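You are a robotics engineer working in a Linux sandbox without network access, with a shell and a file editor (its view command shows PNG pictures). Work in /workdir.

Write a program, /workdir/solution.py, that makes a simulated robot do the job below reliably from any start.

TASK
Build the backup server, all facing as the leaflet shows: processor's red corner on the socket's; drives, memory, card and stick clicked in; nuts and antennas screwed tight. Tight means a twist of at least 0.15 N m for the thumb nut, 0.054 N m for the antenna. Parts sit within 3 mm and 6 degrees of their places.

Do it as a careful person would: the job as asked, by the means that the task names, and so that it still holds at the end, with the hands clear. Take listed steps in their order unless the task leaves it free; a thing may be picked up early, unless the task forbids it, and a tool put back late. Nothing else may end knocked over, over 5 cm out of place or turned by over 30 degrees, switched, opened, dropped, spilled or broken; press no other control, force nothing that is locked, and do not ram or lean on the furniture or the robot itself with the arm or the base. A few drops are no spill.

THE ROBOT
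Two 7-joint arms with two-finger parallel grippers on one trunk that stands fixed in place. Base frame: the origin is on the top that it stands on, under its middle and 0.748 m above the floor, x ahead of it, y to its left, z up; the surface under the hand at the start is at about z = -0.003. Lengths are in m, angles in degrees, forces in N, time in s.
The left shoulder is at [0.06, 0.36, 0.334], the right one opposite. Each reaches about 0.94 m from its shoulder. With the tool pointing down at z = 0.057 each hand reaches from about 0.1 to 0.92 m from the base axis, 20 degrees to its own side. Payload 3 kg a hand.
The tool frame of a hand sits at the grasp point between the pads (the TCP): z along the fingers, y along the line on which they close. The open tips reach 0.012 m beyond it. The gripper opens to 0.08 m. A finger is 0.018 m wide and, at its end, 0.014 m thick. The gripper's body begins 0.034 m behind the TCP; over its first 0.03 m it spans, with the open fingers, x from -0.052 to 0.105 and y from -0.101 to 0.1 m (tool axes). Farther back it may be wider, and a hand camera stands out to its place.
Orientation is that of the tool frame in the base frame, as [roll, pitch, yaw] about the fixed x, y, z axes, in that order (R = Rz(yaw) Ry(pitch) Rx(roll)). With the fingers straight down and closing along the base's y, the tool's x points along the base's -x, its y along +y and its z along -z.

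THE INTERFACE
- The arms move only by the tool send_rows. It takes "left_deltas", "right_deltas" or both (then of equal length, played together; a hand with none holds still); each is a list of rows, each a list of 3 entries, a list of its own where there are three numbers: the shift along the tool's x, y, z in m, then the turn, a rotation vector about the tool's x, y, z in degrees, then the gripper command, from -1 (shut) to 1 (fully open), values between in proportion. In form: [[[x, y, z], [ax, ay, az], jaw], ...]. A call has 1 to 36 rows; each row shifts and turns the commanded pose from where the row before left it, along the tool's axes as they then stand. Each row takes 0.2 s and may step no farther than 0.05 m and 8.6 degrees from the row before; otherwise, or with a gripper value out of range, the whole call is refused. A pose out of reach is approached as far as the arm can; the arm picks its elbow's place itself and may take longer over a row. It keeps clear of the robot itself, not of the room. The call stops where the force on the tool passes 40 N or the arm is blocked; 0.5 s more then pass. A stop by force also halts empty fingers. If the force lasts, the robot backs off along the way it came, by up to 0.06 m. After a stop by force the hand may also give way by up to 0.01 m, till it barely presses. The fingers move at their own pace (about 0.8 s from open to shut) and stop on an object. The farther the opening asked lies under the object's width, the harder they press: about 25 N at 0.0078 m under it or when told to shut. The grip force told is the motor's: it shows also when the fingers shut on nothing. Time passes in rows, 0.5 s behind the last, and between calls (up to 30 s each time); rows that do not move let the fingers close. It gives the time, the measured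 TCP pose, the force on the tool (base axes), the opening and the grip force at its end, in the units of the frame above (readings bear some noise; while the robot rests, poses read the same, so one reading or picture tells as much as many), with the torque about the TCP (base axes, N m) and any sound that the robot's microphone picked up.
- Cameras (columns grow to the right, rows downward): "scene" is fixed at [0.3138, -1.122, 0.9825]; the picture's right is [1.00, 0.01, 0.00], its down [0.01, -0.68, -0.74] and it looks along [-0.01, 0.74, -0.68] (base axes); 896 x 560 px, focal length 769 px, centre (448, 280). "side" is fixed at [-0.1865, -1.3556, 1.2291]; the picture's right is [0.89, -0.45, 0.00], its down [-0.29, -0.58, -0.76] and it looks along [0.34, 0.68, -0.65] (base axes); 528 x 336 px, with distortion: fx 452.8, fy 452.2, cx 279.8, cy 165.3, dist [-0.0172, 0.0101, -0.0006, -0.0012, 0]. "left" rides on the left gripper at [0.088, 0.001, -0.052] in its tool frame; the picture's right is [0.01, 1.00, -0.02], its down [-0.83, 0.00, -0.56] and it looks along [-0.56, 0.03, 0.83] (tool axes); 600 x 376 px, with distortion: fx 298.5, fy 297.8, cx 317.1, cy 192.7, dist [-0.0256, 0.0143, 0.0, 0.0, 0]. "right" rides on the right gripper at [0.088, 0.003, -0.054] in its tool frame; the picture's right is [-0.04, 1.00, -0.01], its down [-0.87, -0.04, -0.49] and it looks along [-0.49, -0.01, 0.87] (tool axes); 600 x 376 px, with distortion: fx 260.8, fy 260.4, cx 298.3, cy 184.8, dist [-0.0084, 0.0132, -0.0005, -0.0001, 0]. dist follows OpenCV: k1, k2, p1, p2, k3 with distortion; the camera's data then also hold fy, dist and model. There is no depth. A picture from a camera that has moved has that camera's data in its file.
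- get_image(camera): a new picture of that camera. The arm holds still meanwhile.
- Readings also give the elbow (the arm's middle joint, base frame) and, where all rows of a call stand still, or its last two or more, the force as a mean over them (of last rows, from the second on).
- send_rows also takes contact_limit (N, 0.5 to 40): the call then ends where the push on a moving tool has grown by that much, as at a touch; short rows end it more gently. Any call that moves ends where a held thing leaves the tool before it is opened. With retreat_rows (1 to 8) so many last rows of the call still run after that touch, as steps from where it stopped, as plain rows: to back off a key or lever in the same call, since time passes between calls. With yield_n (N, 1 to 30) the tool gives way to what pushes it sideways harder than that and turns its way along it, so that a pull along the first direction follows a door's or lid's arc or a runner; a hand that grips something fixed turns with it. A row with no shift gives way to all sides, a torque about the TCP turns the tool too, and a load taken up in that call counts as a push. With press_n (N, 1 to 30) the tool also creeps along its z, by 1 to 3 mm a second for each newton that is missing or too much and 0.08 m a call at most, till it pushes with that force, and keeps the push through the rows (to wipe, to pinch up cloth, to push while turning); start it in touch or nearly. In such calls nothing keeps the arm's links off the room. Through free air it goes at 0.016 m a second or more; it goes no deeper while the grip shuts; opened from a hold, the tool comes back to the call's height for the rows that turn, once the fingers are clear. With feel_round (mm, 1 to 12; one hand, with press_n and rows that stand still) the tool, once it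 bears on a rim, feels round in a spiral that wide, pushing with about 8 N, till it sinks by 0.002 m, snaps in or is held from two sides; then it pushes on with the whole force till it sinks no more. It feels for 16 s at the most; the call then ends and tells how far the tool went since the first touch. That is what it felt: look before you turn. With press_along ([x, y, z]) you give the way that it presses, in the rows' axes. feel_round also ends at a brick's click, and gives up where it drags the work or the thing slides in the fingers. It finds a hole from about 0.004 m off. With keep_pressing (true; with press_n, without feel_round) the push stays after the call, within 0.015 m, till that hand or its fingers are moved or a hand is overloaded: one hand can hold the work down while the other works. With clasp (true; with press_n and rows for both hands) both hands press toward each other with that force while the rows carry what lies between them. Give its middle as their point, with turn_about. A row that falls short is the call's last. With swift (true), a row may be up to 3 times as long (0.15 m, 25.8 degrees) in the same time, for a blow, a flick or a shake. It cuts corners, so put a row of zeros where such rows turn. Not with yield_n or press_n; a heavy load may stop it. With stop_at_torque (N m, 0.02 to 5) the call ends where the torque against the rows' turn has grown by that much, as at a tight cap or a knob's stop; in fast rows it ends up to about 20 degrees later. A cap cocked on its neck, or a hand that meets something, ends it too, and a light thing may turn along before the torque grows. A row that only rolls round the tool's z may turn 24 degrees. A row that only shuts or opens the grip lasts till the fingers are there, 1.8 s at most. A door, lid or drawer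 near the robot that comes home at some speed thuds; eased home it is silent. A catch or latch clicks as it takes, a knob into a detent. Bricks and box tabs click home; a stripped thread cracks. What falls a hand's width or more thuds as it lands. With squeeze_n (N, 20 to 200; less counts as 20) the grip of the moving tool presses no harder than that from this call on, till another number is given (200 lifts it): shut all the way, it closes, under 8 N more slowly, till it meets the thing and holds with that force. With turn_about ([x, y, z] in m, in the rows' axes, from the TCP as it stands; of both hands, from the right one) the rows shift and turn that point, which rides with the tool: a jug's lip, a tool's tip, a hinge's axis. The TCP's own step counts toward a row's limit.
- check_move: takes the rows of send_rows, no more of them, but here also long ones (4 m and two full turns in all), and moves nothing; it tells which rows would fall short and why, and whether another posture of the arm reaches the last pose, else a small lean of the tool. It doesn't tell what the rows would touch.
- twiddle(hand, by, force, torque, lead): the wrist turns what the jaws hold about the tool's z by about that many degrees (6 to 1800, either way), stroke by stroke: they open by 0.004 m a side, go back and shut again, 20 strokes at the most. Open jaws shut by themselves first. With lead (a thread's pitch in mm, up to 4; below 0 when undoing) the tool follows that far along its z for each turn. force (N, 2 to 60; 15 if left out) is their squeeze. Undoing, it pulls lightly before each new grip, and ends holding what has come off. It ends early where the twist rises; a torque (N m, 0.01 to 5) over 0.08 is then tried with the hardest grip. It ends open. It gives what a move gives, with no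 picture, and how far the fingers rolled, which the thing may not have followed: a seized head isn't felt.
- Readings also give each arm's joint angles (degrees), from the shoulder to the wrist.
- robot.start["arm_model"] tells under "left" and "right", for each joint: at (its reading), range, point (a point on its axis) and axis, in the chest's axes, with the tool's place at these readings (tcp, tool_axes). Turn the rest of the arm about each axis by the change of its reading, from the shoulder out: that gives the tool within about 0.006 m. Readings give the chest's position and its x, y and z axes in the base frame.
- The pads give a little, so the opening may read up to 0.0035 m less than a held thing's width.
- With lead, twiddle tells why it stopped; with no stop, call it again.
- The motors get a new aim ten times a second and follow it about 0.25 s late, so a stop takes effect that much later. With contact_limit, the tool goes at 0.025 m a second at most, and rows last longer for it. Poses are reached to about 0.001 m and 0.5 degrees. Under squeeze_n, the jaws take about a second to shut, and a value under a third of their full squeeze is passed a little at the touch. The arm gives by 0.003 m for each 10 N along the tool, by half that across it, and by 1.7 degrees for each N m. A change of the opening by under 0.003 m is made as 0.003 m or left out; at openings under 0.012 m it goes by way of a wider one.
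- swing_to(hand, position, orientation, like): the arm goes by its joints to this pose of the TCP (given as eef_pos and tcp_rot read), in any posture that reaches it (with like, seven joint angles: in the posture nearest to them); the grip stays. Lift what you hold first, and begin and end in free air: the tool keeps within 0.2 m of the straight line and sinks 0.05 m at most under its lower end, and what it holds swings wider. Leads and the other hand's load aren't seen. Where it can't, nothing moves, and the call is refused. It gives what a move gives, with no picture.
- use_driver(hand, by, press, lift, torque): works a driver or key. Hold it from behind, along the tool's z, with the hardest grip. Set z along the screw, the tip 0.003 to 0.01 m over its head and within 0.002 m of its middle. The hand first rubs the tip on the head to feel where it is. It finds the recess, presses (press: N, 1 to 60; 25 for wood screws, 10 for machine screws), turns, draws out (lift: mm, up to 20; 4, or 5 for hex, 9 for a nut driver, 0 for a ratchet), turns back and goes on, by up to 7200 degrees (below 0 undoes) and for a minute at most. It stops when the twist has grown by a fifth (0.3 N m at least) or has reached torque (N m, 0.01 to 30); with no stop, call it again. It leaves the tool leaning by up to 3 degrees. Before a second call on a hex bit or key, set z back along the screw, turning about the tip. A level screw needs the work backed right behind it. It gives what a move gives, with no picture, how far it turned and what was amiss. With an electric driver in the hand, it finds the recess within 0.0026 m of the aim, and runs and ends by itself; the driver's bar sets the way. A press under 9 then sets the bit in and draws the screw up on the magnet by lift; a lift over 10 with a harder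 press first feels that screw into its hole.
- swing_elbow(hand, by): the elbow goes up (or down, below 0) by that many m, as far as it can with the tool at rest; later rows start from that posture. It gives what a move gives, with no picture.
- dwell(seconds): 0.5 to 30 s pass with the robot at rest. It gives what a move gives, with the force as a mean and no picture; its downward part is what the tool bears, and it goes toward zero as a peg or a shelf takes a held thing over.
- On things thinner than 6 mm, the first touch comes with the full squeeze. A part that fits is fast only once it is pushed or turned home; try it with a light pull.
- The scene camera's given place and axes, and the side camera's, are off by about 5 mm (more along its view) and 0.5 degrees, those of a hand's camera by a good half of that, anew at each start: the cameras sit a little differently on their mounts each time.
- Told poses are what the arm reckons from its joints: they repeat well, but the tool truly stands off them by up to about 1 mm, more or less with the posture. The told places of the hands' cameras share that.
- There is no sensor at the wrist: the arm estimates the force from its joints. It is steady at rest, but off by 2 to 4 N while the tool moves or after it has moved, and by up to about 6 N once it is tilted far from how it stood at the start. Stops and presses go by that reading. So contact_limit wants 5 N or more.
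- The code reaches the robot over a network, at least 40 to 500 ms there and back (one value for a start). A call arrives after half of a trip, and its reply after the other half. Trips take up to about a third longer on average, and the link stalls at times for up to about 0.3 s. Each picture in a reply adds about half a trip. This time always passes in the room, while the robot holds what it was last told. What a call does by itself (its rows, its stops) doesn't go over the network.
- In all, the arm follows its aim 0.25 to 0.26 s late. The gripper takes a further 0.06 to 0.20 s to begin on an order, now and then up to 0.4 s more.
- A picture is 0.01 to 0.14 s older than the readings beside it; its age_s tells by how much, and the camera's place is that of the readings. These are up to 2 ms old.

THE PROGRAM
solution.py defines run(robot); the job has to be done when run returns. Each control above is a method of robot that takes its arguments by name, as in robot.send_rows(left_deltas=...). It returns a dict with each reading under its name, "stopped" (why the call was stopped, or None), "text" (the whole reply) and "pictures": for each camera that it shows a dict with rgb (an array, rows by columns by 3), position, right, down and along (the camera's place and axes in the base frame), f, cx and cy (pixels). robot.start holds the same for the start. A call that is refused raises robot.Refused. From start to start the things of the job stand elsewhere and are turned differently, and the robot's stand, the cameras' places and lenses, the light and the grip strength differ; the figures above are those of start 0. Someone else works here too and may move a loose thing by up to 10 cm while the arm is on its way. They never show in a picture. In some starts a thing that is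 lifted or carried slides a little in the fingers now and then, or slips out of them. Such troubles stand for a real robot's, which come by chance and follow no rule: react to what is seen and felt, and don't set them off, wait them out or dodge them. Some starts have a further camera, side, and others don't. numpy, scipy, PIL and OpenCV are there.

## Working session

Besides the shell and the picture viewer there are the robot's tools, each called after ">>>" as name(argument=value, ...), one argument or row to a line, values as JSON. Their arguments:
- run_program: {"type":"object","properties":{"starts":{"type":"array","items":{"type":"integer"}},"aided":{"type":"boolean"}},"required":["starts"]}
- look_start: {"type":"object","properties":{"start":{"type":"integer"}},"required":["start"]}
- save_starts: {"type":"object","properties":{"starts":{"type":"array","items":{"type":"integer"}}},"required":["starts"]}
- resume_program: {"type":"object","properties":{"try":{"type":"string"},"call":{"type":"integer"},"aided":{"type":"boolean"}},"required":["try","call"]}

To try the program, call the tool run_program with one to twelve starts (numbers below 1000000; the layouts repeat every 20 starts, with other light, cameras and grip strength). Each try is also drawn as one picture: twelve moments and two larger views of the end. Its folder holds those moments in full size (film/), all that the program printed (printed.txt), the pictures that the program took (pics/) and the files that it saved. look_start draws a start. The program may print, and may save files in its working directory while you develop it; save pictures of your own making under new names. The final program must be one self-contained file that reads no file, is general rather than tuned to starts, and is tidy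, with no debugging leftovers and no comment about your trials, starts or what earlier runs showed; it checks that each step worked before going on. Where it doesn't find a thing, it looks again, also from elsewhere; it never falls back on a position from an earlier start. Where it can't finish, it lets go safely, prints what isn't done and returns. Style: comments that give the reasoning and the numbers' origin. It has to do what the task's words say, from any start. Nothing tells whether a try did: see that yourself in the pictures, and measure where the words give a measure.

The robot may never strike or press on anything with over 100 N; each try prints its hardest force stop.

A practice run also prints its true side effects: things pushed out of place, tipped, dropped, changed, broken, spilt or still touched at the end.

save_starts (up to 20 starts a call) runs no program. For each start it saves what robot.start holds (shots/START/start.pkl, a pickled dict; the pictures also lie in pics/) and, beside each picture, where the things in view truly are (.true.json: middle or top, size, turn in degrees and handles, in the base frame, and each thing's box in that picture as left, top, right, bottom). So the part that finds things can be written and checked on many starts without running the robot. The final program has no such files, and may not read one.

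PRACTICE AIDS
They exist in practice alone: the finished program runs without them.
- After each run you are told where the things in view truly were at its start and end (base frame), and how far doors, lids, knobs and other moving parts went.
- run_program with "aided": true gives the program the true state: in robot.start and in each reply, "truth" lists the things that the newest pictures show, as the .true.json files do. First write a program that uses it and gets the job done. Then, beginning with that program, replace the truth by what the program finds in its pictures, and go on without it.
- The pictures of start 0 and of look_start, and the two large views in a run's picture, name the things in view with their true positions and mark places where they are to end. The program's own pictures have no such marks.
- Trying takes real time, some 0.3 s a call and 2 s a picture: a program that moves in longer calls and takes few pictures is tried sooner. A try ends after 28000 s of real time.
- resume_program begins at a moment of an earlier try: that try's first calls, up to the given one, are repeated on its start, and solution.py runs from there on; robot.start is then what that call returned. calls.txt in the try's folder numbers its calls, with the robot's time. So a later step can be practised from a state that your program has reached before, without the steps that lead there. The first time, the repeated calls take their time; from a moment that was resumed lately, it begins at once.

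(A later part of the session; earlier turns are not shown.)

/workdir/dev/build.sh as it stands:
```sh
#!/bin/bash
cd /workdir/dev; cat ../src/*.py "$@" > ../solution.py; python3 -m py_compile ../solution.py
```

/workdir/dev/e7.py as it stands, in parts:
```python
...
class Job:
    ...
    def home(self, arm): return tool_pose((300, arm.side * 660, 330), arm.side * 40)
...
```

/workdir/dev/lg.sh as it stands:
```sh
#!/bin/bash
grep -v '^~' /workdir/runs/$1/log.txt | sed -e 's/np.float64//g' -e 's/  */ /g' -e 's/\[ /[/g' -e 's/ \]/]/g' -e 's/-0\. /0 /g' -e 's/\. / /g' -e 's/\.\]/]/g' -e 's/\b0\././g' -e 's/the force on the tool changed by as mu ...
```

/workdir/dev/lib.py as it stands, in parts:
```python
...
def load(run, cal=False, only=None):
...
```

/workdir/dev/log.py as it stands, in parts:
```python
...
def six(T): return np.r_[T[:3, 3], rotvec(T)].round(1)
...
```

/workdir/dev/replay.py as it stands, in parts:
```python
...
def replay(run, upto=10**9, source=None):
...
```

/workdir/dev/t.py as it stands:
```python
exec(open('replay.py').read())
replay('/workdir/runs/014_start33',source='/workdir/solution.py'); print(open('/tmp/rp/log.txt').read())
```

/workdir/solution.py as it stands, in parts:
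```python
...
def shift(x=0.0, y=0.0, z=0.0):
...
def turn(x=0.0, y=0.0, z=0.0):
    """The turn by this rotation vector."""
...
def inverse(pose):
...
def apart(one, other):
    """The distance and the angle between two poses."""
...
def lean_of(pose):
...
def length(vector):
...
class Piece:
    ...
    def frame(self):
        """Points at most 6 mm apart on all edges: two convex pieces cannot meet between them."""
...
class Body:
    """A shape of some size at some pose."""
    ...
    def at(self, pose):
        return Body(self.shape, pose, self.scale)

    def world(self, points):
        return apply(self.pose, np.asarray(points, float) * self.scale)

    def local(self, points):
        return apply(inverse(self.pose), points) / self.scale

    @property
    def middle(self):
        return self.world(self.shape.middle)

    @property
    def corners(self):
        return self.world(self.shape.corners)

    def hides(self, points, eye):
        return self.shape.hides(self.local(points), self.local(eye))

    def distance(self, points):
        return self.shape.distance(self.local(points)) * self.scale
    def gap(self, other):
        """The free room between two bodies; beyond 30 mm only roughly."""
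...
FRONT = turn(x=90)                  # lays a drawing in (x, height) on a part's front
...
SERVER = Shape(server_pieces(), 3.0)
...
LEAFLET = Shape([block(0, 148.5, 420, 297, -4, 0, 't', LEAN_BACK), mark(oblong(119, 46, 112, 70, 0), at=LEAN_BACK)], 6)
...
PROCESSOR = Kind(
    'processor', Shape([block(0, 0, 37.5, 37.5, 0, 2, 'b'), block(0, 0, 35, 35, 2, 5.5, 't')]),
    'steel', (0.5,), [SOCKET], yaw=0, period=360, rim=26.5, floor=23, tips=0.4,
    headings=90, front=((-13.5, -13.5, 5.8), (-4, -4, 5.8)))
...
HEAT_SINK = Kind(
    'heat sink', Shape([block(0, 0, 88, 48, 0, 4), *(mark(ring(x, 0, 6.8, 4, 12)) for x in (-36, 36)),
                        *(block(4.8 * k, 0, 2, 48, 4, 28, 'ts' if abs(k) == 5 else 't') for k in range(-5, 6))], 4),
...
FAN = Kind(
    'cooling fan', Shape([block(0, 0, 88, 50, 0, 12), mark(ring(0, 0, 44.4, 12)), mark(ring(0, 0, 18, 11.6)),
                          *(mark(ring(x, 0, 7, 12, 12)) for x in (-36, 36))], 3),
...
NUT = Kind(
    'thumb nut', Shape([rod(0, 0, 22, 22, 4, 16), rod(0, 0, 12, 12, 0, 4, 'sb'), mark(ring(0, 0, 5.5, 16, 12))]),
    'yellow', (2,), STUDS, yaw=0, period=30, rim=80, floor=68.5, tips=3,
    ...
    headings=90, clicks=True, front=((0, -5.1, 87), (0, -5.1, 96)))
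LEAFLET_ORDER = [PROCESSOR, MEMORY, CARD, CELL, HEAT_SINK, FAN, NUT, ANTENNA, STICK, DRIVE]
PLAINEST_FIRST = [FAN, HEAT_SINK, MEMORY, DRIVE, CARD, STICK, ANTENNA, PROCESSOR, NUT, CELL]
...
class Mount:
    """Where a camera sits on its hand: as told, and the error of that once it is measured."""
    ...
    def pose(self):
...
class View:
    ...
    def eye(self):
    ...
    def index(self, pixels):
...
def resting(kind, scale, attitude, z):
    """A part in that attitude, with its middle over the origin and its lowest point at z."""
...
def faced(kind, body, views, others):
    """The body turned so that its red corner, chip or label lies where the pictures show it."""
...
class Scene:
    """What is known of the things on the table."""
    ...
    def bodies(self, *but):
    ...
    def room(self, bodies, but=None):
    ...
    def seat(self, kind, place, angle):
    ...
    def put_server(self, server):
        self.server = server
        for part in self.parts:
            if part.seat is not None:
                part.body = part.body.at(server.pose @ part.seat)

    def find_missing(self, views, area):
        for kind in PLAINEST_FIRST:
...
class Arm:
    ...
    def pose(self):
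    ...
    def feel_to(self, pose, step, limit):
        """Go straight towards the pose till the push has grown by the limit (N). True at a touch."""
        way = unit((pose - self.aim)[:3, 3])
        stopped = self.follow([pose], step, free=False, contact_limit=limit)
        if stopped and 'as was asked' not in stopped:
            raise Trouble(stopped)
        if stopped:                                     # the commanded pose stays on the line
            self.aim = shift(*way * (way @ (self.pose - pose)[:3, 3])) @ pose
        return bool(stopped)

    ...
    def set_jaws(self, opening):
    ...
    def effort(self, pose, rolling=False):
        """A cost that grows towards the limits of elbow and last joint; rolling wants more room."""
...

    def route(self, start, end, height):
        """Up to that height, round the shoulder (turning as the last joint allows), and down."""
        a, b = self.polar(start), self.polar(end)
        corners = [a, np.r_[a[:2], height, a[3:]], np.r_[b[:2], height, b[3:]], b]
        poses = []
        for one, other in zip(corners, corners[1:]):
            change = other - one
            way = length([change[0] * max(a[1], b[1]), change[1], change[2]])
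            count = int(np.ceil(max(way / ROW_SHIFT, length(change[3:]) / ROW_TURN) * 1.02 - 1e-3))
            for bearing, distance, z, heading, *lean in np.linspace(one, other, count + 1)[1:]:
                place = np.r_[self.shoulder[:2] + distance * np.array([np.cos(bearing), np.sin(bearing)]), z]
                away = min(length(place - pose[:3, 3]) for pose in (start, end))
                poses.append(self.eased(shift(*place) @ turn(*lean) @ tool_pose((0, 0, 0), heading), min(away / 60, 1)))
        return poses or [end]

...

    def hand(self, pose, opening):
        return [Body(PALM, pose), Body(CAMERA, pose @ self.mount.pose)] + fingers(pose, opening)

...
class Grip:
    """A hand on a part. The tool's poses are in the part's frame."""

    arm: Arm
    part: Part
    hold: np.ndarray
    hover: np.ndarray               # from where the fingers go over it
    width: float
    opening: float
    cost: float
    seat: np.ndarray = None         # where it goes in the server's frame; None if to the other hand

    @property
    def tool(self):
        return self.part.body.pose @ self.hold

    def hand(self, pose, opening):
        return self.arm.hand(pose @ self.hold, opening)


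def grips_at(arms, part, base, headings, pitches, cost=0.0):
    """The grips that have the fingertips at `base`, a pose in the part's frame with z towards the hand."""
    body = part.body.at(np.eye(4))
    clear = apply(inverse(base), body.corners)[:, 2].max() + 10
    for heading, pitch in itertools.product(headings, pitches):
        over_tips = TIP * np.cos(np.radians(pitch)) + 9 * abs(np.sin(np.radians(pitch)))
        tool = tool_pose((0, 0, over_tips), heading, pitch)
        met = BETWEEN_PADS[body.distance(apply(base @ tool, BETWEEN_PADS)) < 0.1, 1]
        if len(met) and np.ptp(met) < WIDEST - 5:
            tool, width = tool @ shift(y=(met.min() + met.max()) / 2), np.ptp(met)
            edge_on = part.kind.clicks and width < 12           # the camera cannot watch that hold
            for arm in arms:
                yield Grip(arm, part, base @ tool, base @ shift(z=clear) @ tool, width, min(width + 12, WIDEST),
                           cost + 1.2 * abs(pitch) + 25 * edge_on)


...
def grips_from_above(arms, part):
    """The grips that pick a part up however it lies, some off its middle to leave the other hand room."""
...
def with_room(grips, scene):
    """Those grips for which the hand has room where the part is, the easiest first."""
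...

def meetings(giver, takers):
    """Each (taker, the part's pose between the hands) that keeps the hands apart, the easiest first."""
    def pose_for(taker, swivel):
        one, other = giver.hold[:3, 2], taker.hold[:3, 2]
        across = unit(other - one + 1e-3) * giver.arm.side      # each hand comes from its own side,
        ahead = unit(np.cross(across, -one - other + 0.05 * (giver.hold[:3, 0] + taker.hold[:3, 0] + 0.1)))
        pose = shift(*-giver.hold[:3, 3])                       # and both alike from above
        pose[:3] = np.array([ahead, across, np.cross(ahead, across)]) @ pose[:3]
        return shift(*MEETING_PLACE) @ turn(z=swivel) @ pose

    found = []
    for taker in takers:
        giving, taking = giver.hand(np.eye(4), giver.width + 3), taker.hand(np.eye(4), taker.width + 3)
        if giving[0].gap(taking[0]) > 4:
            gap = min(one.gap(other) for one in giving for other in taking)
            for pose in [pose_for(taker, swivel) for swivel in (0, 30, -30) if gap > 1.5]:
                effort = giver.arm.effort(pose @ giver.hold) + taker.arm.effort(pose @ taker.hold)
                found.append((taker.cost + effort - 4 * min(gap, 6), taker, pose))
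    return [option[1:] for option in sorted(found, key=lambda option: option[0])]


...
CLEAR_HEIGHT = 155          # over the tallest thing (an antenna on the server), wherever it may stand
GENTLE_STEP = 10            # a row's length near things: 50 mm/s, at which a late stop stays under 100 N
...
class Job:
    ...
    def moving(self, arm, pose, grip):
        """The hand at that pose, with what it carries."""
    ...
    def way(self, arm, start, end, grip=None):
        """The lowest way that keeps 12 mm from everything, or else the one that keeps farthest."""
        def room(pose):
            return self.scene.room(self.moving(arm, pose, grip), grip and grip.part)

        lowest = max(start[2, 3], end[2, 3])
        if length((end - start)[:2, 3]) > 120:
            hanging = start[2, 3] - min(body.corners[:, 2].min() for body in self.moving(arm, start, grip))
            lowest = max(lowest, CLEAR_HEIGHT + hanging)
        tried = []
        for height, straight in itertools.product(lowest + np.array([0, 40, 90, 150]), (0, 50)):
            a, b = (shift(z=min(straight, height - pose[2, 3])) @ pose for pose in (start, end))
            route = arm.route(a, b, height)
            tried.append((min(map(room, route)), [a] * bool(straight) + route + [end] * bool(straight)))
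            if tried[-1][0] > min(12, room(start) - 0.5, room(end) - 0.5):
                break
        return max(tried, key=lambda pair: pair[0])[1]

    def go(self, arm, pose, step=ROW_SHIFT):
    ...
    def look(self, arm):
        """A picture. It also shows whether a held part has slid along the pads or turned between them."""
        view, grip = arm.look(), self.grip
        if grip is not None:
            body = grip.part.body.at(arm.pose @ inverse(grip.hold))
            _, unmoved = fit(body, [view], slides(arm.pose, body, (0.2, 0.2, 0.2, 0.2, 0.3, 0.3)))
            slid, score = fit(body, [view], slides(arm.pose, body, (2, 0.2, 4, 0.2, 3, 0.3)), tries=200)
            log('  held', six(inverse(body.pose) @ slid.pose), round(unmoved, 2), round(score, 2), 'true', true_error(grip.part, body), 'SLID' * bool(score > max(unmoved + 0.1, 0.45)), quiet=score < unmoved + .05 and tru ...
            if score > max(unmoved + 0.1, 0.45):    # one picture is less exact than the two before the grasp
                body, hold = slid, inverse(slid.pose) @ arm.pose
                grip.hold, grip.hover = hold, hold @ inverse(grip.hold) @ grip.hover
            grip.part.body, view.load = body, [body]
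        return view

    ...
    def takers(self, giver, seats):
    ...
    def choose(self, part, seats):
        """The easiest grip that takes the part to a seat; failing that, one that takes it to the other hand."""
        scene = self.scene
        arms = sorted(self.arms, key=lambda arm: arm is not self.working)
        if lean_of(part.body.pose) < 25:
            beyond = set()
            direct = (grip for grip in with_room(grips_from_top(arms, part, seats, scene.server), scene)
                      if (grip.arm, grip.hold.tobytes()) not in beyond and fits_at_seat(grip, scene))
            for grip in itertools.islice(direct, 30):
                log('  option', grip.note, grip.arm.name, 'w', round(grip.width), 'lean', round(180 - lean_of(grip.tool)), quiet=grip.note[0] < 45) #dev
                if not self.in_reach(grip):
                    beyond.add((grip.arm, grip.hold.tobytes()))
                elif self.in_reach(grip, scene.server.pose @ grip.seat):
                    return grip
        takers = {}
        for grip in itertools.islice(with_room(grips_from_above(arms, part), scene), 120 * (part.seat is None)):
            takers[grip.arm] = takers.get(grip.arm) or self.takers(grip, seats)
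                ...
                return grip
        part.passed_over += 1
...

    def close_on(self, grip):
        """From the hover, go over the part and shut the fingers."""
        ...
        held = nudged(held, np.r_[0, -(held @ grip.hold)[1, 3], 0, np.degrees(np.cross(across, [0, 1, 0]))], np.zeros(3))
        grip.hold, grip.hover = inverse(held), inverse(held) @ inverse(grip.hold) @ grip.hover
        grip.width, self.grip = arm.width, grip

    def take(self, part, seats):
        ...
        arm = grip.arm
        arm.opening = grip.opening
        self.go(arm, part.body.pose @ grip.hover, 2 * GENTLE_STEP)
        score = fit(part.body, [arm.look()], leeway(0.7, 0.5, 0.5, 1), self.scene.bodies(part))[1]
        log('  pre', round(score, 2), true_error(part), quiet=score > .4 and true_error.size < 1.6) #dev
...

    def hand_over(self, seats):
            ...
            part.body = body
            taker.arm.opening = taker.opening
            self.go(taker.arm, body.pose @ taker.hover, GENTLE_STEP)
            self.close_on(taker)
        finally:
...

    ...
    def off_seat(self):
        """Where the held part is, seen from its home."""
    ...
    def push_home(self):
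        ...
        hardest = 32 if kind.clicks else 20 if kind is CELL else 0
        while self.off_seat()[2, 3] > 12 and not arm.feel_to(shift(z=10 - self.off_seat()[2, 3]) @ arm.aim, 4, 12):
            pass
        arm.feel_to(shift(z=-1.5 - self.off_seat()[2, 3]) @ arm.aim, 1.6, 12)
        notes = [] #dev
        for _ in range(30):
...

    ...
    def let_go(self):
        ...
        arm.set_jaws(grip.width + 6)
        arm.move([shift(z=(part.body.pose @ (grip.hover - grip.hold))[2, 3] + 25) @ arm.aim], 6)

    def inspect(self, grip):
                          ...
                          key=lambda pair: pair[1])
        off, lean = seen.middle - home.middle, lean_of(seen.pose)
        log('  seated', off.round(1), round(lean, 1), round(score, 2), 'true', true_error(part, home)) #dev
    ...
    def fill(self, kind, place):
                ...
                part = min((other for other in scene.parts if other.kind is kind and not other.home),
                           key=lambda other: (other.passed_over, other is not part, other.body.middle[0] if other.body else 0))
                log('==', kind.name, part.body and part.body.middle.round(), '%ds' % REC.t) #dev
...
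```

```bash
cd /workdir && cat > dev/ed.py <<'E'
def sub(f, a, b, n=1):
    f = '/workdir/' + (f if '/' in f else 'src/' + [x for x in __import__('os').listdir('/workdir/src') if x.startswith(f)][0])
    s = open(f).read(); assert s.count(a) >= 1, (f, a); assert n == 0 or s.count(a) == 1, ('many', a); open(f, 'w').write(s.replace(a, b))
def between(f, a, b, new):
    f = '/workdir/src/' + [x for x in __import__('os').listdir('/workdir/src') if x.startswith(f)][0]
    s = open(f).read(); i = s.index(a); j = s.index(b, i) if b else len(s); open(f, 'w').write(s[:i] + new + s[j:])
E
python3 - <<'E'
exec(open('/workdir/dev/ed.py').read())
sub('55', "    hover: np.ndarray               # from where the fingers go over it\n", "    lift: np.ndarray                # the shift that takes the fingers off it\n")
sub('55', "    hold: np.ndarray\n", "    hold: np.ndarray                # the tool's pose\n")
sub('55', "A hand on a part. The tool's poses are in the part's frame.", "A hand on a part, in the part's frame.")
sub('55', "    def hand(self, pose, opening):", "    @property\n    def hover(self):\n        return self.part.body.pose @ shift(*self.lift) @ self.hold\n\n    def hand(self, pose, opening):")
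sub('55', "base @ shift(z=clear) @ tool, width", "clear * base[:3, 2], width")
sub('60', '''                body, hold = slid, inverse(slid.pose) @ arm.pose
                grip.hold, grip.hover = hold, hold @ inverse(grip.hold) @ grip.hover
''', "                body, grip.hold = slid, inverse(slid.pose) @ arm.pose\n")
sub('60', '''        grip.hold, grip.hover = inverse(held), inverse(held) @ inverse(grip.hold) @ grip.hover
        grip.width, self.grip = arm.width, grip''', "        grip.hold, grip.width, self.grip = inverse(held), arm.width, grip")
sub('60', '''        arm.opening = grip.opening
        self.go(arm, part.body.pose @ grip.hover, 2 * GENTLE_STEP)
        score''', '''        self.approach(grip)
        score''')
sub('60', '''            arm.opening = grip.opening
            self.go(arm, part.body.pose @ grip.hover, 2 * GENTLE_STEP)
''', "            self.approach(grip)\n")
sub('60', '''            taker.arm.opening = taker.opening
            self.go(taker.arm, body.pose @ taker.hover, GENTLE_STEP)
''', "            self.approach(taker)\n")
sub('60', "    def close_on(self, grip):", '''    def approach(self, grip):
        grip.arm.set_jaws(grip.opening)
        self.go(grip.arm, grip.hover, GENTLE_STEP)

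    def close_on(self, grip):''')
sub('60', "shift(z=(part.body.pose @ (grip.hover - grip.hold))[2, 3] + 25)", "shift(z=length(grip.lift) + 25)")
sub('60', '''        while self.off_seat()[2, 3] > 12 and not arm.feel_to(shift(z=10 - self.off_seat()[2, 3]) @ arm.aim, 4, 12):
            pass
        arm.feel_to(shift(z=-1.5 - self.off_seat()[2, 3]) @ arm.aim, 1.6, 12)
''', '''        for height, step in ((10, 4), (-1.5, 1.6)):
            if self.off_seat()[2, 3] > height + 2:
                arm.feel_to(shift(z=height - self.off_seat()[2, 3]) @ arm.aim, step, 12)
''')
sub('60', "key=lambda other: (other.passed_over, other is not part, other.body.middle[0] if other.body else 0))", "key=lambda other: (other.seat is None, other.passed_over, other is not part,\n                                              other.body.middle[0] if other.body else 0))")
sub('60', "        off, lean = seen.middle - home.middle, lean_of(seen.pose)", "        seen = faced(part.kind, seen, views, scene.bodies(part)) if part.kind is PROCESSOR else seen\n        off, lean = seen.middle - home.middle, apart(seen.pose, home.pose)[1]")
sub('60', "        if lean_of(part.body.pose) < 25:\n", "        if part.seat is not None:\n            seats = [min(seats, key=lambda seat: apart(seat, part.seat)[1])]\n        if lean_of(part.body.pose) < 25:\n")
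between('60', "        lowest = max(start[2, 3], end[2, 3])", "    def go(", '''        def ways():
            lowest = max(start[2, 3], end[2, 3])
            if length((end - start)[:2, 3]) < 120:
                yield [], arm.route(start, end), []
            else:
                hanging = start[2, 3] - min(body.corners[:, 2].min() for body in self.moving(arm, start, grip))
                lowest = max(lowest, CLEAR_HEIGHT + hanging)
            for height, straight in itertools.product(lowest + np.array([0, 40, 90, 150]), (0, 50)):
                a, b = (shift(z=min(straight, height - pose[2, 3])) @ pose for pose in (start, end))
                yield [a] * bool(straight), arm.route(a, b, height), [end] * bool(straight)

        tried, enough = [], min(12, room(start) - 0.5, room(end) - 0.5)
        for up, across, down in ways():
            tried.append((min(map(room, across)), up + across + down))
            if tried[-1][0] > enough:
                break
        return max(tried, key=lambda pair: pair[0])[1]

''')
sub('50', "    def route(self, start, end, height):", "    def route(self, start, end, height=None):")
sub('50', "corners = [a, np.r_[a[:2], height, a[3:]], np.r_[b[:2], height, b[3:]], b]", "corners = [a, b] if height is None else [a, np.r_[a[:2], height, a[3:]], np.r_[b[:2], height, b[3:]], b]")
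sub('50', "self.aim = shift(*way * (way @ (self.pose - pose)[:3, 3])) @ pose", "self.aim, self.trust = shift(*way * (way @ (self.pose - pose)[:3, 3])) @ pose, 1")
E
dev/build.sh rec.py log.py
cat > /tmp/a.py <<'E'
exec(open('/workdir/dev/replay.py').read())
t=time.time()
G,F=replay('/workdir/runs/015_start24', 97, '/workdir/solution.py'); print(time.time()-t)
job=F['build']['self']; sc=job.scene
job.in_reach=lambda *a: True
G['log']=lambda *a,**k: print(*a)
S=sc.server.scale
for kind in G['LEAFLET_ORDER']:
    part=[p for p in sc.parts if p.kind is kind][0]; old=part.body
    seats=[sc.seat(kind,kind.places[0],a) for a in range(0,360,kind.period)]
    for nm,att in (('front',G['FRONT']),('upside',turn(x=180))):
        if nm=='upside' and kind.name not in ('processor','heat sink','cooling fan','thumb nut'): continue
        b=G['resting'](kind,S,att,job.table); part.body=b.at(shift(200,0)@b.pose)
        t=time.time()
        try:
            g=job.choose(part,seats); m=G['meetings'](g,job.takers(g,seats)); tk,pose=m[0]
            print(kind.name,nm,len(m),'taker w',round(tk.width),six(tk.hold),'gap',round(min(a.gap(b) for a in g.hand(np.eye(4),g.width+3) for b in tk.hand(np.eye(4),tk.width+3)),1),'eff',[round(x.arm.effort(pose@x.hold)) for x in (g,tk)], 'lean',[round(180-lean_of(pose@x.hold)) for x in (g,tk)], round(time.time()-t))
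        except G['Trouble'] as e: print(kind.name,nm,e,round(time.time()-t))
    part.body=old
E
python3 /tmp/a.py 2>&1 | sed 's/  */ /g'
```

```text
ended at (98, 'send_rows') ['replay', 'run', 'build', 'fill', 'install', 'take', 'choose', 'in_reach', 'use', 'park', 'follow', 'call', 'f']
51.78124666213989
processor front no hand gets at it 2
processor upside no hand gets at it 2
 pick (21, np.float64(4.6)) left w 30 lean 0 [-22.5 10.9 14.9 90. -0. 0. ]
memory module front 60 taker w 64 [ 0. 0. 26.5 -116.4 116.4 20.5] gap 1.7 eff [11, 8] lean [55, 55] 2
 pick (21, np.float64(2.6)) left w 45 lean 0 [-22.5 8.6 22.4 90. -0. 0. ]
network card front 24 taker w 5 [ 0. -1.1 39.8 -0. -130. -0. ] gap 4.5 eff [10, 10] lean [45, 45] 3
coin cell front no hand gets at it 1
 pick (25, np.float64(4.9)) left w 46 lean 15 [ 0. 16.3 13.1 58.1 58.1 -75.7]
heat sink front 36 taker w 45 [ 0. 0. 22.5 0. 180. 0. ] gap 5.5 eff [8, 10] lean [53, 52] 3
 pick (24, np.float64(6.9)) left w 45 lean 0 [-30. -0. 8. -0. -0. 0.]
heat sink upside 114 taker w 45 [ 0. 0. 20.8 179.3 -0. 15.7] gap 10.0 eff [8, 8] lean [85, 85] 3
 pick (24, np.float64(12.5)) left w 11 lean 0 [-30. 15.3 5.6 90. -0. 0. ]
cooling fan front 45 taker w 46 [ 0. 0. 16.8 -0. -140. -0. ] gap 4.7 eff [10, 11] lean [45, 45] 2
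 pick (24, np.float64(5.3)) left w 46 lean 0 [-30. -0. -1.1 -0. -0. 0. ]
cooling fan upside 258 taker w 46 [ 0. 0. 15.2 179.3 -0. 15.7] gap 11.1 eff [8, 8] lean [85, 85] 1
thumb nut front no hand gets at it 1
thumb nut upside no hand gets at it 1
antenna front no hand gets at it 1
boot stick front no hand gets at it 2
hard drive front no hand gets at it 1
```

```bash
cd /workdir && cat > /tmp/mk.py <<'E'
exec(open('/workdir/dev/replay.py').read())
G,F=replay('/workdir/runs/015_start24', 97, '/workdir/solution.py')
job=F['build']['self']; sc=job.scene
pickle.dump(dict(server=(sc.server.pose,sc.server.scale),leaf=sc.leaflet.pose,parts=[p.body.pose for p in sc.parts],mounts=[(a.mount.told,a.mount.error,a.shoulder) for a in job.arms]),open('/tmp/scene24.pk','wb'))
E
python3 /tmp/mk.py; cat > dev/t_plan.py <<'E'
exec(open('/workdir/dev/lib.py').read())
D=pickle.load(open('/tmp/scene24.pk','rb'))
job=Job.__new__(Job); job.scene=sc=Scene(); job.working=None; job.grip=None; job.arms=[]
for nm,(told,err,sh) in zip(('left','right'),D['mounts']):
    a=Arm.__new__(Arm); a.name=nm; a.side=1 if nm=='left' else -1; a.shoulder=sh; a.mount=Mount(); a.mount.told=told; a.mount.error=err; job.arms.append(a)
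sc.server=Body(SERVER,*D['server']); S=sc.server.scale; sc.leaflet=Body(LEAFLET,D['leaf']); job.table=sc.server.pose[2,3]
for p,P in zip(sc.parts,D['parts']): p.body=Body(p.kind.shape,P,S)
job.in_reach=lambda *a: True
print(six(sc.server.pose),S)
for kind in LEAFLET_ORDER:
    part=[p for p in sc.parts if p.kind is kind][0]; old=part.body
    seats=[sc.seat(kind,kind.places[0],a) for a in range(0,360,kind.period)]
    for nm,att in (('front',FRONT),('upside',turn(x=180))):
        if nm=='upside' and kind.name not in ('processor','heat sink','cooling fan','thumb nut'): continue
        b=resting(kind,S,att,job.table); part.body=b.at(shift(120,0)@b.pose)
        t=time.time()
        try:
            g=job.choose(part,seats); m=meetings(g,job.takers(g,seats)); tk,pose=m[0][-2:]
            print(kind.name,nm,len(m),'taker w',round(tk.width),six(tk.hold),'gap',round(min(a.gap(b) for a in g.hand(np.eye(4),g.width+3) for b in tk.hand(np.eye(4),tk.width+3)),1),'eff',[round(x.arm.effort(pose@x.hold)) for x in (g,tk)], 'lean',[round(180-lean_of(pose@x.hold)) for x in (g,tk)], round(time.time()-t))
        except Trouble as e:
            gs=list(with_room(grips_from_above(job.arms,part),sc))
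            print(kind.name,nm,e,round(time.time()-t),len(gs),gs and len(job.takers(gs[0],seats)))
            if gs:
                tk=job.takers(gs[0],seats)
                print(max((([round(float(a.gap(b)),1) for a in g.hand(np.eye(4),g.width+3) for b in k.hand(np.eye(4),k.width+3)]) for g in gs if g.arm is gs[0].arm for k in tk[::3]),key=min))
    part.body=old
E
python3 dev/t_plan.py 2>&1 | sed 's/  */ /g; s/np.float64//'
```

```text
ended at (98, 'send_rows') ['replay', 'run', 'build', 'fill', 'install', 'take', 'choose', 'in_reach', 'use', 'park', 'follow', 'call', 'f']
[ 305. -3.4 -0.6 -0. 0. -120.1] 0.9336688040939751
 pick (41, (22.4)) left w 35 lean 15 [ 0. 11.4 2.6 58.1 58.1 -75.7]
processor front 36 taker w 35 [ 0. 0. 12.4 -180. 0. 0. ] gap 5.6 eff [8, 10] lean [53, 52] 2
 pick (8, (16.4)) left w 35 lean 0 [ 0. -0. -7.2 -0. -0. -90. ]
processor upside 36 taker w 35 [ 0. 0. 13.8 179.3 -0. 15.7] gap 10.0 eff [10, 7] lean [85, 85] 1
 pick (9, (17.5)) left w 30 lean 0 [ 0. 10.9 14.9 90. -0. 0. ]
memory module front 60 taker w 64 [ 0. 0. 26.5 -116.4 116.4 20.5] gap 10.4 eff [11, 8] lean [55, 55] 2
 pick (9, (17.5)) left w 45 lean 0 [ 0. 8.6 22.4 90. -0. 0. ]
network card front 18 taker w 50 [ 0. 0. 39.6 -116.4 116.4 20.5] gap 8.3 eff [11, 8] lean [55, 55] 2
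 pick (12, (16.4)) left w 19 lean 0 [ 0. 10.8 1.8 69.3 69.3 -69.3]
coin cell front 12 taker w 3 [ 0. 0. 24.8 0. 180. 0. ] gap 2.0 eff [8, 10] lean [45, 45] 1
 pick (38, (50.2)) left w 26 lean 15 [-22.5 16.3 13.1 89.4 11.8 11.8]
heat sink front 21 taker w 45 [ 0. 0. 21.8 -0. -160. -0. ] gap 5.6 eff [9, 11] lean [48, 47] 4
 pick (8, (18.8)) left w 46 lean 0 [ 0. -0. 8. -0. -0. -90.]
heat sink upside 114 taker w 45 [ 0. 0. 20.8 179.3 -0. 15.7] gap 15.0 eff [10, 7] lean [85, 85] 3
 pick (24, (42.1)) left w 11 lean 0 [-30. 15.3 5.6 90. -0. 0. ]
cooling fan front 45 taker w 46 [ 0. 0. 16.8 -0. -140. -0. ] gap 4.7 eff [10, 11] lean [45, 45] 2
 pick (20, (22.5)) left w 46 lean 0 [-22.5 -0. -1.1 -0. -0. 0. ]
cooling fan upside 204 taker w 46 [ 0. 0. 15.2 179.3 -0. 15.7] gap 4.4 eff [8, 8] lean [85, 85] 4
 pick (41, (20.9)) left w 21 lean 15 [ 0. 4.2 7.5 58.1 58.1 -75.7]
thumb nut front 72 taker w 21 [ 0. 0. 17.8 0. 180. 0. ] gap 3.0 eff [8, 10] lean [53, 52] 12
 pick (8, (16.4)) left w 21 lean 0 [ 0. -0. 2.6 -0. -0. -90. ]
thumb nut upside 144 taker w 21 [ 0. 0. 14.8 -180. 0. 0. ] gap 3.0 eff [49, 11] lean [90, 90] 3
 pick (8, (16.4)) left w 10 lean 0 [ 0.2 6.7 46.7 69.3 69.3 -69.3]
antenna front 792 taker w 8 [ 0. 0. 84.8 -127.3 127.3 0. ] gap 16.0 eff [8, 8] lean [45, 45] 3
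 pick (8, (16.4)) left w 16 lean 0 [ 0. 8.8 24. 69.3 69.3 -69.3]
boot stick front 297 taker w 16 [ 0. 0. 47.5 -127.3 127.3 0. ] gap 2.4 eff [8, 8] lean [45, 45] 2
 pick (8, (16.4)) left w 66 lean 0 [ 0. 7.9 46.7 69.3 69.3 -69.3]
hard drive front 216 taker w 66 [ 0. 0. 86.7 -127.3 127.3 0. ] gap 17.9 eff [8, 8] lean [45, 45] 1
```

>>> run_program(
  starts=[39,26,31,33],
  aided=true,
)

```text
start 39: the program ran to its end; ended at 4753 s after 1664 calls; force stops 1, the hardest at 40 N; side effects: none; picture: runs/016_start39/film.png
truly, at the start (base frame, m): backup server middle [0.312, -0.113, 0.035], turned -68.0 degrees; coin cell middle [0.243, 0.174, 0.013], turned -10.0 degrees; processor middle [0.324, 0.142, 0.015], turned 5.0 degrees; heat sink middle [0.386, 0.275, 0.017], turned -88.0 degrees; cooling fan middle [0.474, 0.279, 0.009], turned -88.0 degrees; hard drive middle [0.265, -0.356, 0.052], turned -5.0 degrees; hard drive middle [0.333, -0.347, 0.052], turned 2.0 degrees; hard drive middle [0.382, -0.345, 0.052], turned 2.0 degrees; hard drive middle [0.431, -0.343, 0.052], turned 2.0 degrees; memory module middle [0.246, 0.267, 0.019], turned 99.0 degrees; memory module middle [0.292, 0.26, 0.019], turned 93.0 degrees; network card middle [0.292, -0.471, 0.027], turned -178.0 degrees; boot stick middle [0.363, -0.45, 0.029], turned -97.0 degrees; thumb nut middle [0.544, 0.149, 0.005], turned -96.0 degrees; antenna middle [0.519, -0.329, 0.052], turned -63.0 degrees; thumb nut middle [0.498, 0.118, 0.011], turned 179.0 degrees
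truly, at the end (base frame, m): backup server middle [0.312, -0.113, 0.035], turned -68.0 degrees; coin cell middle [0.263, -0.12, 0.026], turned -68.0 degrees; processor middle [0.247, -0.043, 0.023], turned -68.0 degrees; heat sink middle [0.251, -0.052, 0.038], turned -69.0 degrees; cooling fan middle [0.25, -0.051, 0.058], turned -70.0 degrees; hard drive middle [0.321, -0.145, 0.065], turned -68.0 degrees; hard drive middle [0.331, -0.171, 0.065], turned -68.0 degrees; hard drive middle [0.341, -0.196, 0.065], turned -68.0 degrees; hard drive middle [0.352, -0.221, 0.065], turned -68.0 degrees; memory module middle [0.331, -0.018, 0.032], turned -68.0 degrees; memory module middle [0.304, -0.029, 0.033], turned -68.0 degrees; network card middle [0.345, -0.089, 0.04], turned -69.0 degrees; boot stick middle [0.239, -0.258, 0.004], turned -51.0 degrees; thumb nut middle [0.544, 0.149, 0.005], turned -96.0 degrees; antenna middle [0.519, -0.329, 0.052], turned -63.0 degrees; thumb nut middle [0.498, 0.118, 0.011], turned 179.0 degrees
Not done: cooling fan, boot stick, antenna, antenna, thumb nut, thumb nut

start 26: the program ran to its end; ended at 4517 s after 1976 calls; force stops 4, the hardest at 54 N; side effects: none; picture: runs/016_start26/film.png
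truly, at the start (base frame, m): backup server middle [0.297, 0.07, 0.04], turned 152.0 degrees; coin cell middle [0.235, 0.314, 0.017], turned -14.0 degrees; processor middle [0.31, 0.268, 0.018], turned -11.0 degrees; heat sink middle [0.391, 0.401, 0.021], turned -95.0 degrees; cooling fan middle [0.483, 0.393, 0.012], turned -95.0 degrees; hard drive middle [0.22, -0.206, 0.058], turned -2.0 degrees; hard drive middle [0.254, -0.209, 0.058], turned -5.0 degrees; hard drive middle [0.288, -0.21, 0.058], turned -6.0 degrees; hard drive middle [0.378, -0.204, 0.058], turned -6.0 degrees; memory module middle [0.259, 0.418, 0.023], turned 85.0 degrees; memory module middle [0.291, 0.418, 0.023], turned 87.0 degrees; network card middle [0.194, -0.332, 0.031], turned 175.0 degrees; boot stick middle [0.25, -0.337, 0.033], turned 82.0 degrees; thumb nut middle [0.35, 0.224, 0.015], turned -136.0 degrees; antenna middle [0.431, -0.235, 0.058], turned -85.0 degrees; thumb nut middle [0.44, 0.226, 0.015], turned 21.0 degrees
truly, at the end (base frame, m): backup server middle [0.297, 0.071, 0.04], turned 152.0 degrees; coin cell middle [0.235, 0.314, 0.017], turned -14.0 degrees; processor middle [0.401, 0.062, 0.028], turned 143.0 degrees; heat sink middle [0.358, 0.035, 0.041], turned -28.0 degrees; cooling fan middle [0.389, 0.064, 0.035], turned -28.0 degrees; hard drive middle [0.268, 0.091, 0.071], turned 152.0 degrees; hard drive middle [0.242, 0.104, 0.071], turned 152.0 degrees; hard drive middle [0.217, 0.117, 0.071], turned 152.0 degrees; hard drive middle [0.191, 0.13, 0.071], turned 153.0 degrees; memory module middle [0.346, -0.018, 0.037], turned -28.0 degrees; memory module middle [0.361, 0.01, 0.036], turned -28.0 degrees; network card middle [0.194,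 -0.332, 0.031], turned 175.0 degrees; boot stick middle [0.25, -0.337, 0.033], turned 82.0 degrees; thumb nut middle [0.422, 0.047, 0.076], turned 20.0 degrees; antenna middle [0.159, 0.064, 0.08], turned 85.0 degrees; thumb nut middle [0.356, 0.081, 0.076], turned -157.0 degrees
Not done: cooling fan, heat sink, network card, boot stick, processor, coin cell

start 31: the program ran to its end; ended at 4743 s after 4709 calls; force stops 17, the hardest at 68 N; side effects: stall basket was pushed out of place; stall tee was pushed out of place; picture: runs/016_start31/film.png
truly, at the start (base frame, m): backup server middle [0.279, -0.097, 0.033], turned -26.0 degrees; coin cell middle [0.158, 0.16, 0.012], turned 11.0 degrees; processor middle [0.221, 0.136, 0.014], turned -163.0 degrees; heat sink middle [0.262, 0.269, 0.016], turned -80.0 degrees; cooling fan middle [0.345, 0.283, 0.008], turned -80.0 degrees; hard drive middle [0.203, -0.362, 0.049], turned 3.0 degrees; hard drive middle [0.244, -0.362, 0.049], turned 7.0 degrees; hard drive middle [0.317, -0.35, 0.049], turned 6.0 degrees; hard drive middle [0.384, -0.341, 0.049], turned 10.0 degrees; memory module middle [0.119, 0.245, 0.018], turned 88.0 degrees; memory module middle [0.198, 0.261, 0.018], turned 103.0 degrees; network card middle [0.24, -0.476, 0.025], turned -174.0 degrees; boot stick middle [0.314, -0.457, 0.027], turned -84.0 degrees; thumb nut middle [0.28, 0.148, 0.01], turned -75.0 degrees; antenna middle [0.418, -0.359, 0.049], turned 155.0 degrees; thumb nut middle [0.291, 0.109, 0.01], turned 148.0 degrees
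truly, at the end (base frame, m): backup server middle [0.279, -0.096, 0.033], turned -26.0 degrees; heat sink middle [0.193, -0.092, 0.036], turned -26.0 degrees; cooling fan middle [0.195, -0.092, 0.056], turned 154.0 degrees; hard drive middle [0.198, -0.363, 0.049], turned 3.0 degrees; hard drive middle [0.244, -0.362, 0.049], turned 7.0 degrees; hard drive middle [0.318, -0.35, 0.049], turned 6.0 degrees; hard drive middle [0.367, -0.339, 0.029], turned 6.0 degrees; memory module middle [0.13, 0.232, 0.011], turned 98.0 degrees; memory module middle [0.232, -0.017, 0.03], turned 154.0 degrees; network card middle [0.287, -0.058, 0.038], turned -26.0 degrees; boot stick middle [0.314, -0.457, 0.027], turned -83.0 degrees; thumb nut middle [0.278, 0.149, 0.01], turned -75.0 degrees; antenna middle [0.382, -0.357, 0.033], turned 113.0 degrees; antenna middle [0.443, -0.43, 0.049], turned -174.0 degrees
Not done: heat sink, memory module, hard drive, hard drive, hard drive, hard drive, boot stick, antenna, antenna, thumb nut, thumb nut

start 33: the program ran to its end; ended at 3053 s after 2327 calls; force stops 5, the hardest at 51 N; side effects: none; picture: runs/016_start33/film.png
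truly, at the start (base frame, m): backup server middle [0.317, -0.136, 0.04], turned -148.0 degrees; coin cell middle [0.207, 0.142, 0.017], turned -2.0 degrees; processor middle [0.295, 0.099, 0.019], turned -168.0 degrees; heat sink middle [0.332, 0.247, 0.021], turned -80.0 degrees; cooling fan middle [0.422, 0.264, 0.013], turned -80.0 degrees; hard drive middle [0.288, -0.38, 0.058], turned 7.0 degrees; hard drive middle [0.339, -0.374, 0.058], turned 7.0 degrees; hard drive middle [0.389, -0.368, 0.058], turned 7.0 degrees; hard drive middle [0.457, -0.358, 0.058], turned 7.0 degrees; memory module middle [0.208, 0.231, 0.023], turned 100.0 degrees; memory module middle [0.232, 0.239, 0.023], turned 90.0 degrees; network card middle [0.305, -0.506, 0.031], turned -173.0 degrees; boot stick middle [0.364, -0.519, 0.033], turned -70.0 degrees; thumb nut middle [0.422, 0.093, 0.015], turned 9.0 degrees; antenna middle [0.518, -0.364, 0.058], turned -173.0 degrees; thumb nut middle [0.463, 0.15, 0.015], turned -8.0 degrees
truly, at the end (base frame, m): backup server middle [0.316, -0.136, 0.04], turned -148.0 degrees; coin cell middle [0.3, -0.087, 0.03], turned -147.0 degrees; processor middle [0.359, -0.064, 0.027], turned -148.0 degrees; heat sink middle [0.369, -0.058, 0.043], turned -148.0 degrees; cooling fan middle [0.368, -0.058, 0.064], turned -148.0 degrees; hard drive middle [0.317, -0.444, 0.058], turned 9.0 degrees; hard drive middle [0.368, -0.437, 0.058], turned 9.0 degrees; hard drive middle [0.419, -0.429, 0.058], turned 9.0 degrees; hard drive middle [0.445, -0.296, 0.034], turned 7.0 degrees; memory module middle [0.417, -0.137, 0.037], turned -148.0 degrees; memory module middle [0.401, -0.111, 0.037], turned -147.0 degrees; network card middle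 [0.348, -0.165, 0.046], turned -147.0 degrees; boot stick middle [0.392, -0.484, 0.011], turned -35.0 degrees; thumb nut middle [0.399, -0.039, 0.074], turned -10.0 degrees; antenna middle [0.322, -0.214, 0.083], turned 46.0 degrees; thumb nut middle [0.337, -0.079, 0.083], turned 137.0 degrees
While leaving off: row 1 steps farther than a row can; nothing moved
While leaving off: row 1 steps farther than a row can; nothing moved
While leaving off: row 1 steps farther than a row can; nothing moved
While leaving off: row 1 steps farther than a row can; nothing moved
While leaving off: row 1 steps farther than a row can; nothing moved
While leaving off: row 1 steps farther than a row can; nothing moved
Not done: cooling fan, hard drive, hard drive, hard drive, hard drive, boot stick, antenna, antenna, processor, thumb nut
```

```bash
cd /workdir; wc -l runs/016*/log.txt; dev/lg.sh 016_start39 | cut -c1-130 | head -120
```

```text
   809 runs/016_start26/log.txt
  1272 runs/016_start31/log.txt
   869 runs/016_start33/log.txt
   479 runs/016_start39/log.txt
  3429 total
97 server [312.1 -112.8 -4.6 0 0 -68.1] .978612738604901 22 leaflet [554 -98.6 .1 0 0 .3]
97 found network card .43 (array([.52, .43]), '[-.4 .5 .4] y1 t1')
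97 found thumb nut .38 (array([.63, .38]), '[-1.9 0 1.6] y0 t90')
97 == processor [324 143 14] 112s
113 held [5.4 -.1 -2.1 -.2 -2.4 .4] .51 .67 true [1.2 0 0] y0 t1 SLID
115 held [2.7 0 -1.8 -.1 -1 .1] .62 .68 true [-4 .5 2.4] y-1 t2 
117 entered 1 [-.4 .2 -2.9]
118 pushed 1 ((.5), 6) [-1.3 1.3] [.5 -.2 .5 -.1 .1 .2] 
127 seated [.2 .2 1.9] 2.0 .43 true [-3.9 .3 2.4] y0 t6
127 == memory module [247 268 19] 183s
127 option (50, (6.3)) right w 66 lean 20
148 held [.3 .6 -.2 2.8 -.1 0] .6 .65 true [-.5 .2 .2] y0 t1 
166 entered 9 [-.5 .1 -1.2] [-.5 .3 -1.2] [-.1 .7 -1.1]
176 pushed 10 ((3.4), 19) ((3.1), 21) ((1.1), 18) [-3.8 -.6] [-.2 0 1.1 .1 .6 -.1] snap
179 == memory module [292 261 20] 271s
215 entered 9 [.1 .3 -1.2] [-.1 .4 -1.4] [-.2 .1 -0]
224 pushed 9 ((3.0), 20) ((3.0), 19) ((1.2), 17) [.1 -3.5] [.1 .1 1.2 0 -.1 .1] snap
227 == network card [292 -471 27] 341s
227 option (85, (23.7)) right w 6 lean 30
245 held [2.4 0 1.4 .2 -3.4 .1] .4 .48 true [-.9 .5 -.2] y-1 t2 
247 entered 1 [.7 -1 -1.5]
256 pushed 9 ((4.0), 16) ((3.2), 21) ((1.1), 18) [-1.6 -2.4] [0 0 1.1 -.3 .2 -.2] snap
259 == coin cell [243 175 13] 388s
259 option (65, (30.7)) left w 3 lean 20
269 located 2 [-.9 0 -.9 -.1 0 -4.3] .45 [.3 -.1 .6] y3 t0 
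279 held [-.3 0 .4 0 .1 0] .05 .1 true [.3 0 .3] 
281 entered 1 [.3 -.4 -2.5]
282 pushed 1 ((-.1), 6) [-.8 1.6] [-.2 -.1 -.1 0 .1 -.1] 
291 seated [-.2 -.5 -.4] .4 .59 true [.2 -.6 .8]
291 == heat sink [386 276 18] 436s
299 located 2 [0 1.2 1.2 0 -.7 .1] .67 [-.6 -1.4 -1.7] 
302 pre .82 [-.6 -1.4 -1.7]
307 held [-.5 -.4 -2 .4 1.1 .1] .62 .83 true [-.8 -.1 -2.4] y0 t1 SLID
311 entered 1 [-.1 .3 -2.8]
313 pushed 1 ((2.9), 10) [-2.7 2] [-.5 0 2.9 0 -.3 -0] 
322 seated [-.7 1.6 -.4] .9 .52 true [-1 .9 1.1] y0 t6
322 == cooling fan [474 279 9] 482s
342 entered 1 [-.1 .2 -2.8]
344 pushed 1 ((2.5), 12) [-2.2 2.3] [.3 -.2 2.5 0 -.5 -.2] 
353 seated [.4 0 1.6] 6.2 .62 true [-.2 -.5 1.5] y-1 t6
353 TROUBLE it is not home
356 == cooling fan [250 -51 58] 532s
378 entered 1 [.1 0 -3]
382 pushed 3 ((3.1), 5) ((3.0), 8) ((2.8), 13) [-1 -4.3] [.2 -.1 2.8 0 -.2 -0] 
391 seated [.9 0 1.3] 5.9 .55 true [-.3 -.4 1.3] y0 t6
391 TROUBLE it is not home
394 == cooling fan [250 -51 58] 589s
414 entered 1 [.6 -.3 -3.1]
418 pushed 3 ((2.7), 3) ((2.7), 5) ((2.5), 7) [-.3 -1.7] [.2 .4 2.5 .1 -.3 .1] 
427 seated [.6 -.1 1.2] 5.9 .57 true [-.6 -.3 1.3] y0 t6
427 TROUBLE it is not home
430 == cooling fan [250 -51 58] 633s
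450 entered 1 [-.1 -.4 -3]
454 pushed 3 ((2.5), 4) ((2.6), 4) ((2.3), 7) [-1.9 -1.7] [.6 -.6 2.3 .2 -.3 .1] 
463 seated [1.1 .2 1.2] 6.0 .59 true [-.9 -1.1 1.6] y0 t6
463 TROUBLE it is not home
466 == cooling fan [251 -50 58] 677s
482 held [-.9 -.3 -.4 0 -.7 .2] .6 .6 true [-1.8 -.3 -.2] y0 t1 
486 entered 1 [.3 -.5 -3.3]
491 pushed 4 ((2.4), 3) ((2.2), 8) ((2.2), 8) [-1.5 1.8] [.5 0 2.2 .2 -.4 -.1] 
500 seated [1.2 -.2 2.2] 3.4 .56 true [-.7 -1 2.6] y0 t4
500 TROUBLE it is not home
503 == cooling fan [251 -51 59] 721s
519 held [.8 .3 -1 -.1 -.9 .2] .53 .59 true [.4 .3 -.7] y0 t1 
523 entered 1 [-.3 0 -2.6]
527 pushed 3 ((3.2), 3) ((3.2), 5) ((3.0), 8) [-1.7 .7] [.5 .2 3 .1 -.3 -.1] 
536 seated [.1 -.2 1] 5.7 .58 true [0 .6 1.1] y0 t6
536 TROUBLE it is not home
539 == cooling fan [250 -51 58] 766s
559 entered 1 [-.3 -.4 -3]
563 pushed 3 ((3.1), 5) ((3.0), 7) ((2.8), 11) [.4 -2.8] [.7 .3 2.8 .2 -.4 -.3] 
572 seated [.5 -.1 1.3] 5.7 .54 true [-.6 -.2 1.4] y0 t6
572 TROUBLE it is not home
572 GIVEN UP cooling fan: it is not home
577 == thumb nut [498 119 11] 816s
577 TROUBLE no hand gets at it
577 Traceback (most recent call last):
 File "solution.py", line 1609, in fill
 self.recover()
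 ~~~~~~~~~~~~^^
 File "solution.py", line 1586, in recover
 arm.follow([arm.pose])
 ^^^^^^^^^^
AttributeError: 'NoneType' object has no attribute 'follow'

577 GIVEN UP thumb nut: CRASH
577 == thumb nut [546 149 3] 816s
585 located 2 [-.6 -.3 -.7 0 0 3.5] .31 [-1.2 .4 2.3] y0 t90 
588 pre .22 [-1.2 .4 2.3] y0 t90
594 located 2 [-.1 .1 .2 0 0 2.2] .33 [-1.1 .3 2.2] y0 t90 
597 TROUBLE the fingers met something
600 == thumb nut [545 149 3] 854s
608 located 2 [.3 0 -.3 .1 0 1.5] .34 [-1.5 .4 2.4] y0 t90 
611 pre .16 [-1.5 .4 2.4] y0 t90
617 located 2 [.2 0 -.2 0 0 1.5] .35 [-1.7 .4 2.7] y0 t90 
620 TROUBLE the fingers met something
623 == thumb nut [546 149 2] 881s
631 located 2 [.9 -.7 -.4 .1 .1 .3] .3 [-2.6 1.1 3] y0 t90 
634 pre .19 [-2.6 1.1 3] y0 t90
640 located 2 [-.5 .6 -.2 -.2 0 -9.6] .29 [-2.1 .1 3.2] y0 t90 
643 TROUBLE the fingers met something
646 == thumb nut [546 149 2] 908s
654 located 2 [.1 -.8 0 0 0 .3] .3 [-2.2 .9 3.1] y0 t90 
657 pre .24 [-2.2 .9 3.1] y0 t90
663 located 2 [1 .1 -.7 0 .1 .2] .37 [-3.3 .8 3.9] y0 t90 
666 TROUBLE the fingers met something
669 == thumb nut [547 148 1] 935s
677 located 2 [-.1 0 -.1 0 .1 -0] .33 [-3.2 .8 4] y0 t90 
680 pre .2 [-3.2 .8 4] y0 t90
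686 located 2 [.2 .3 0 0 .1 -.8] .33 [-3.4 .4 4] y0 t90 
689 TROUBLE the fingers met something
692 == thumb nut [547 149 1] 962s
700 located 2 [.2 -.5 -.3 0 .1 -.4] .33 [-3.6 .9 4.3] y0 t90 
703 pre .19 [-3.6 .9 4.3] y0 t90
709 located 2 [-.3 .2 .2 0 0 -.6] .3 [-3.3 .7 4.1] y0 t90 
712 TROUBLE the fingers met something
715 == thumb nut [547 148 1] 988s
723 located 2 [.3 -.2 -.1 0 .1 -.4] .33 [-3.6 .9 4.2] y0 t90 
726 pre .21 [-3.6 .9 4.2] y0 t90
732 located 2 [-.1 .1 .1 0 .1 -.3] .33 [-3.6 .7 4.1] y0 t90 
```

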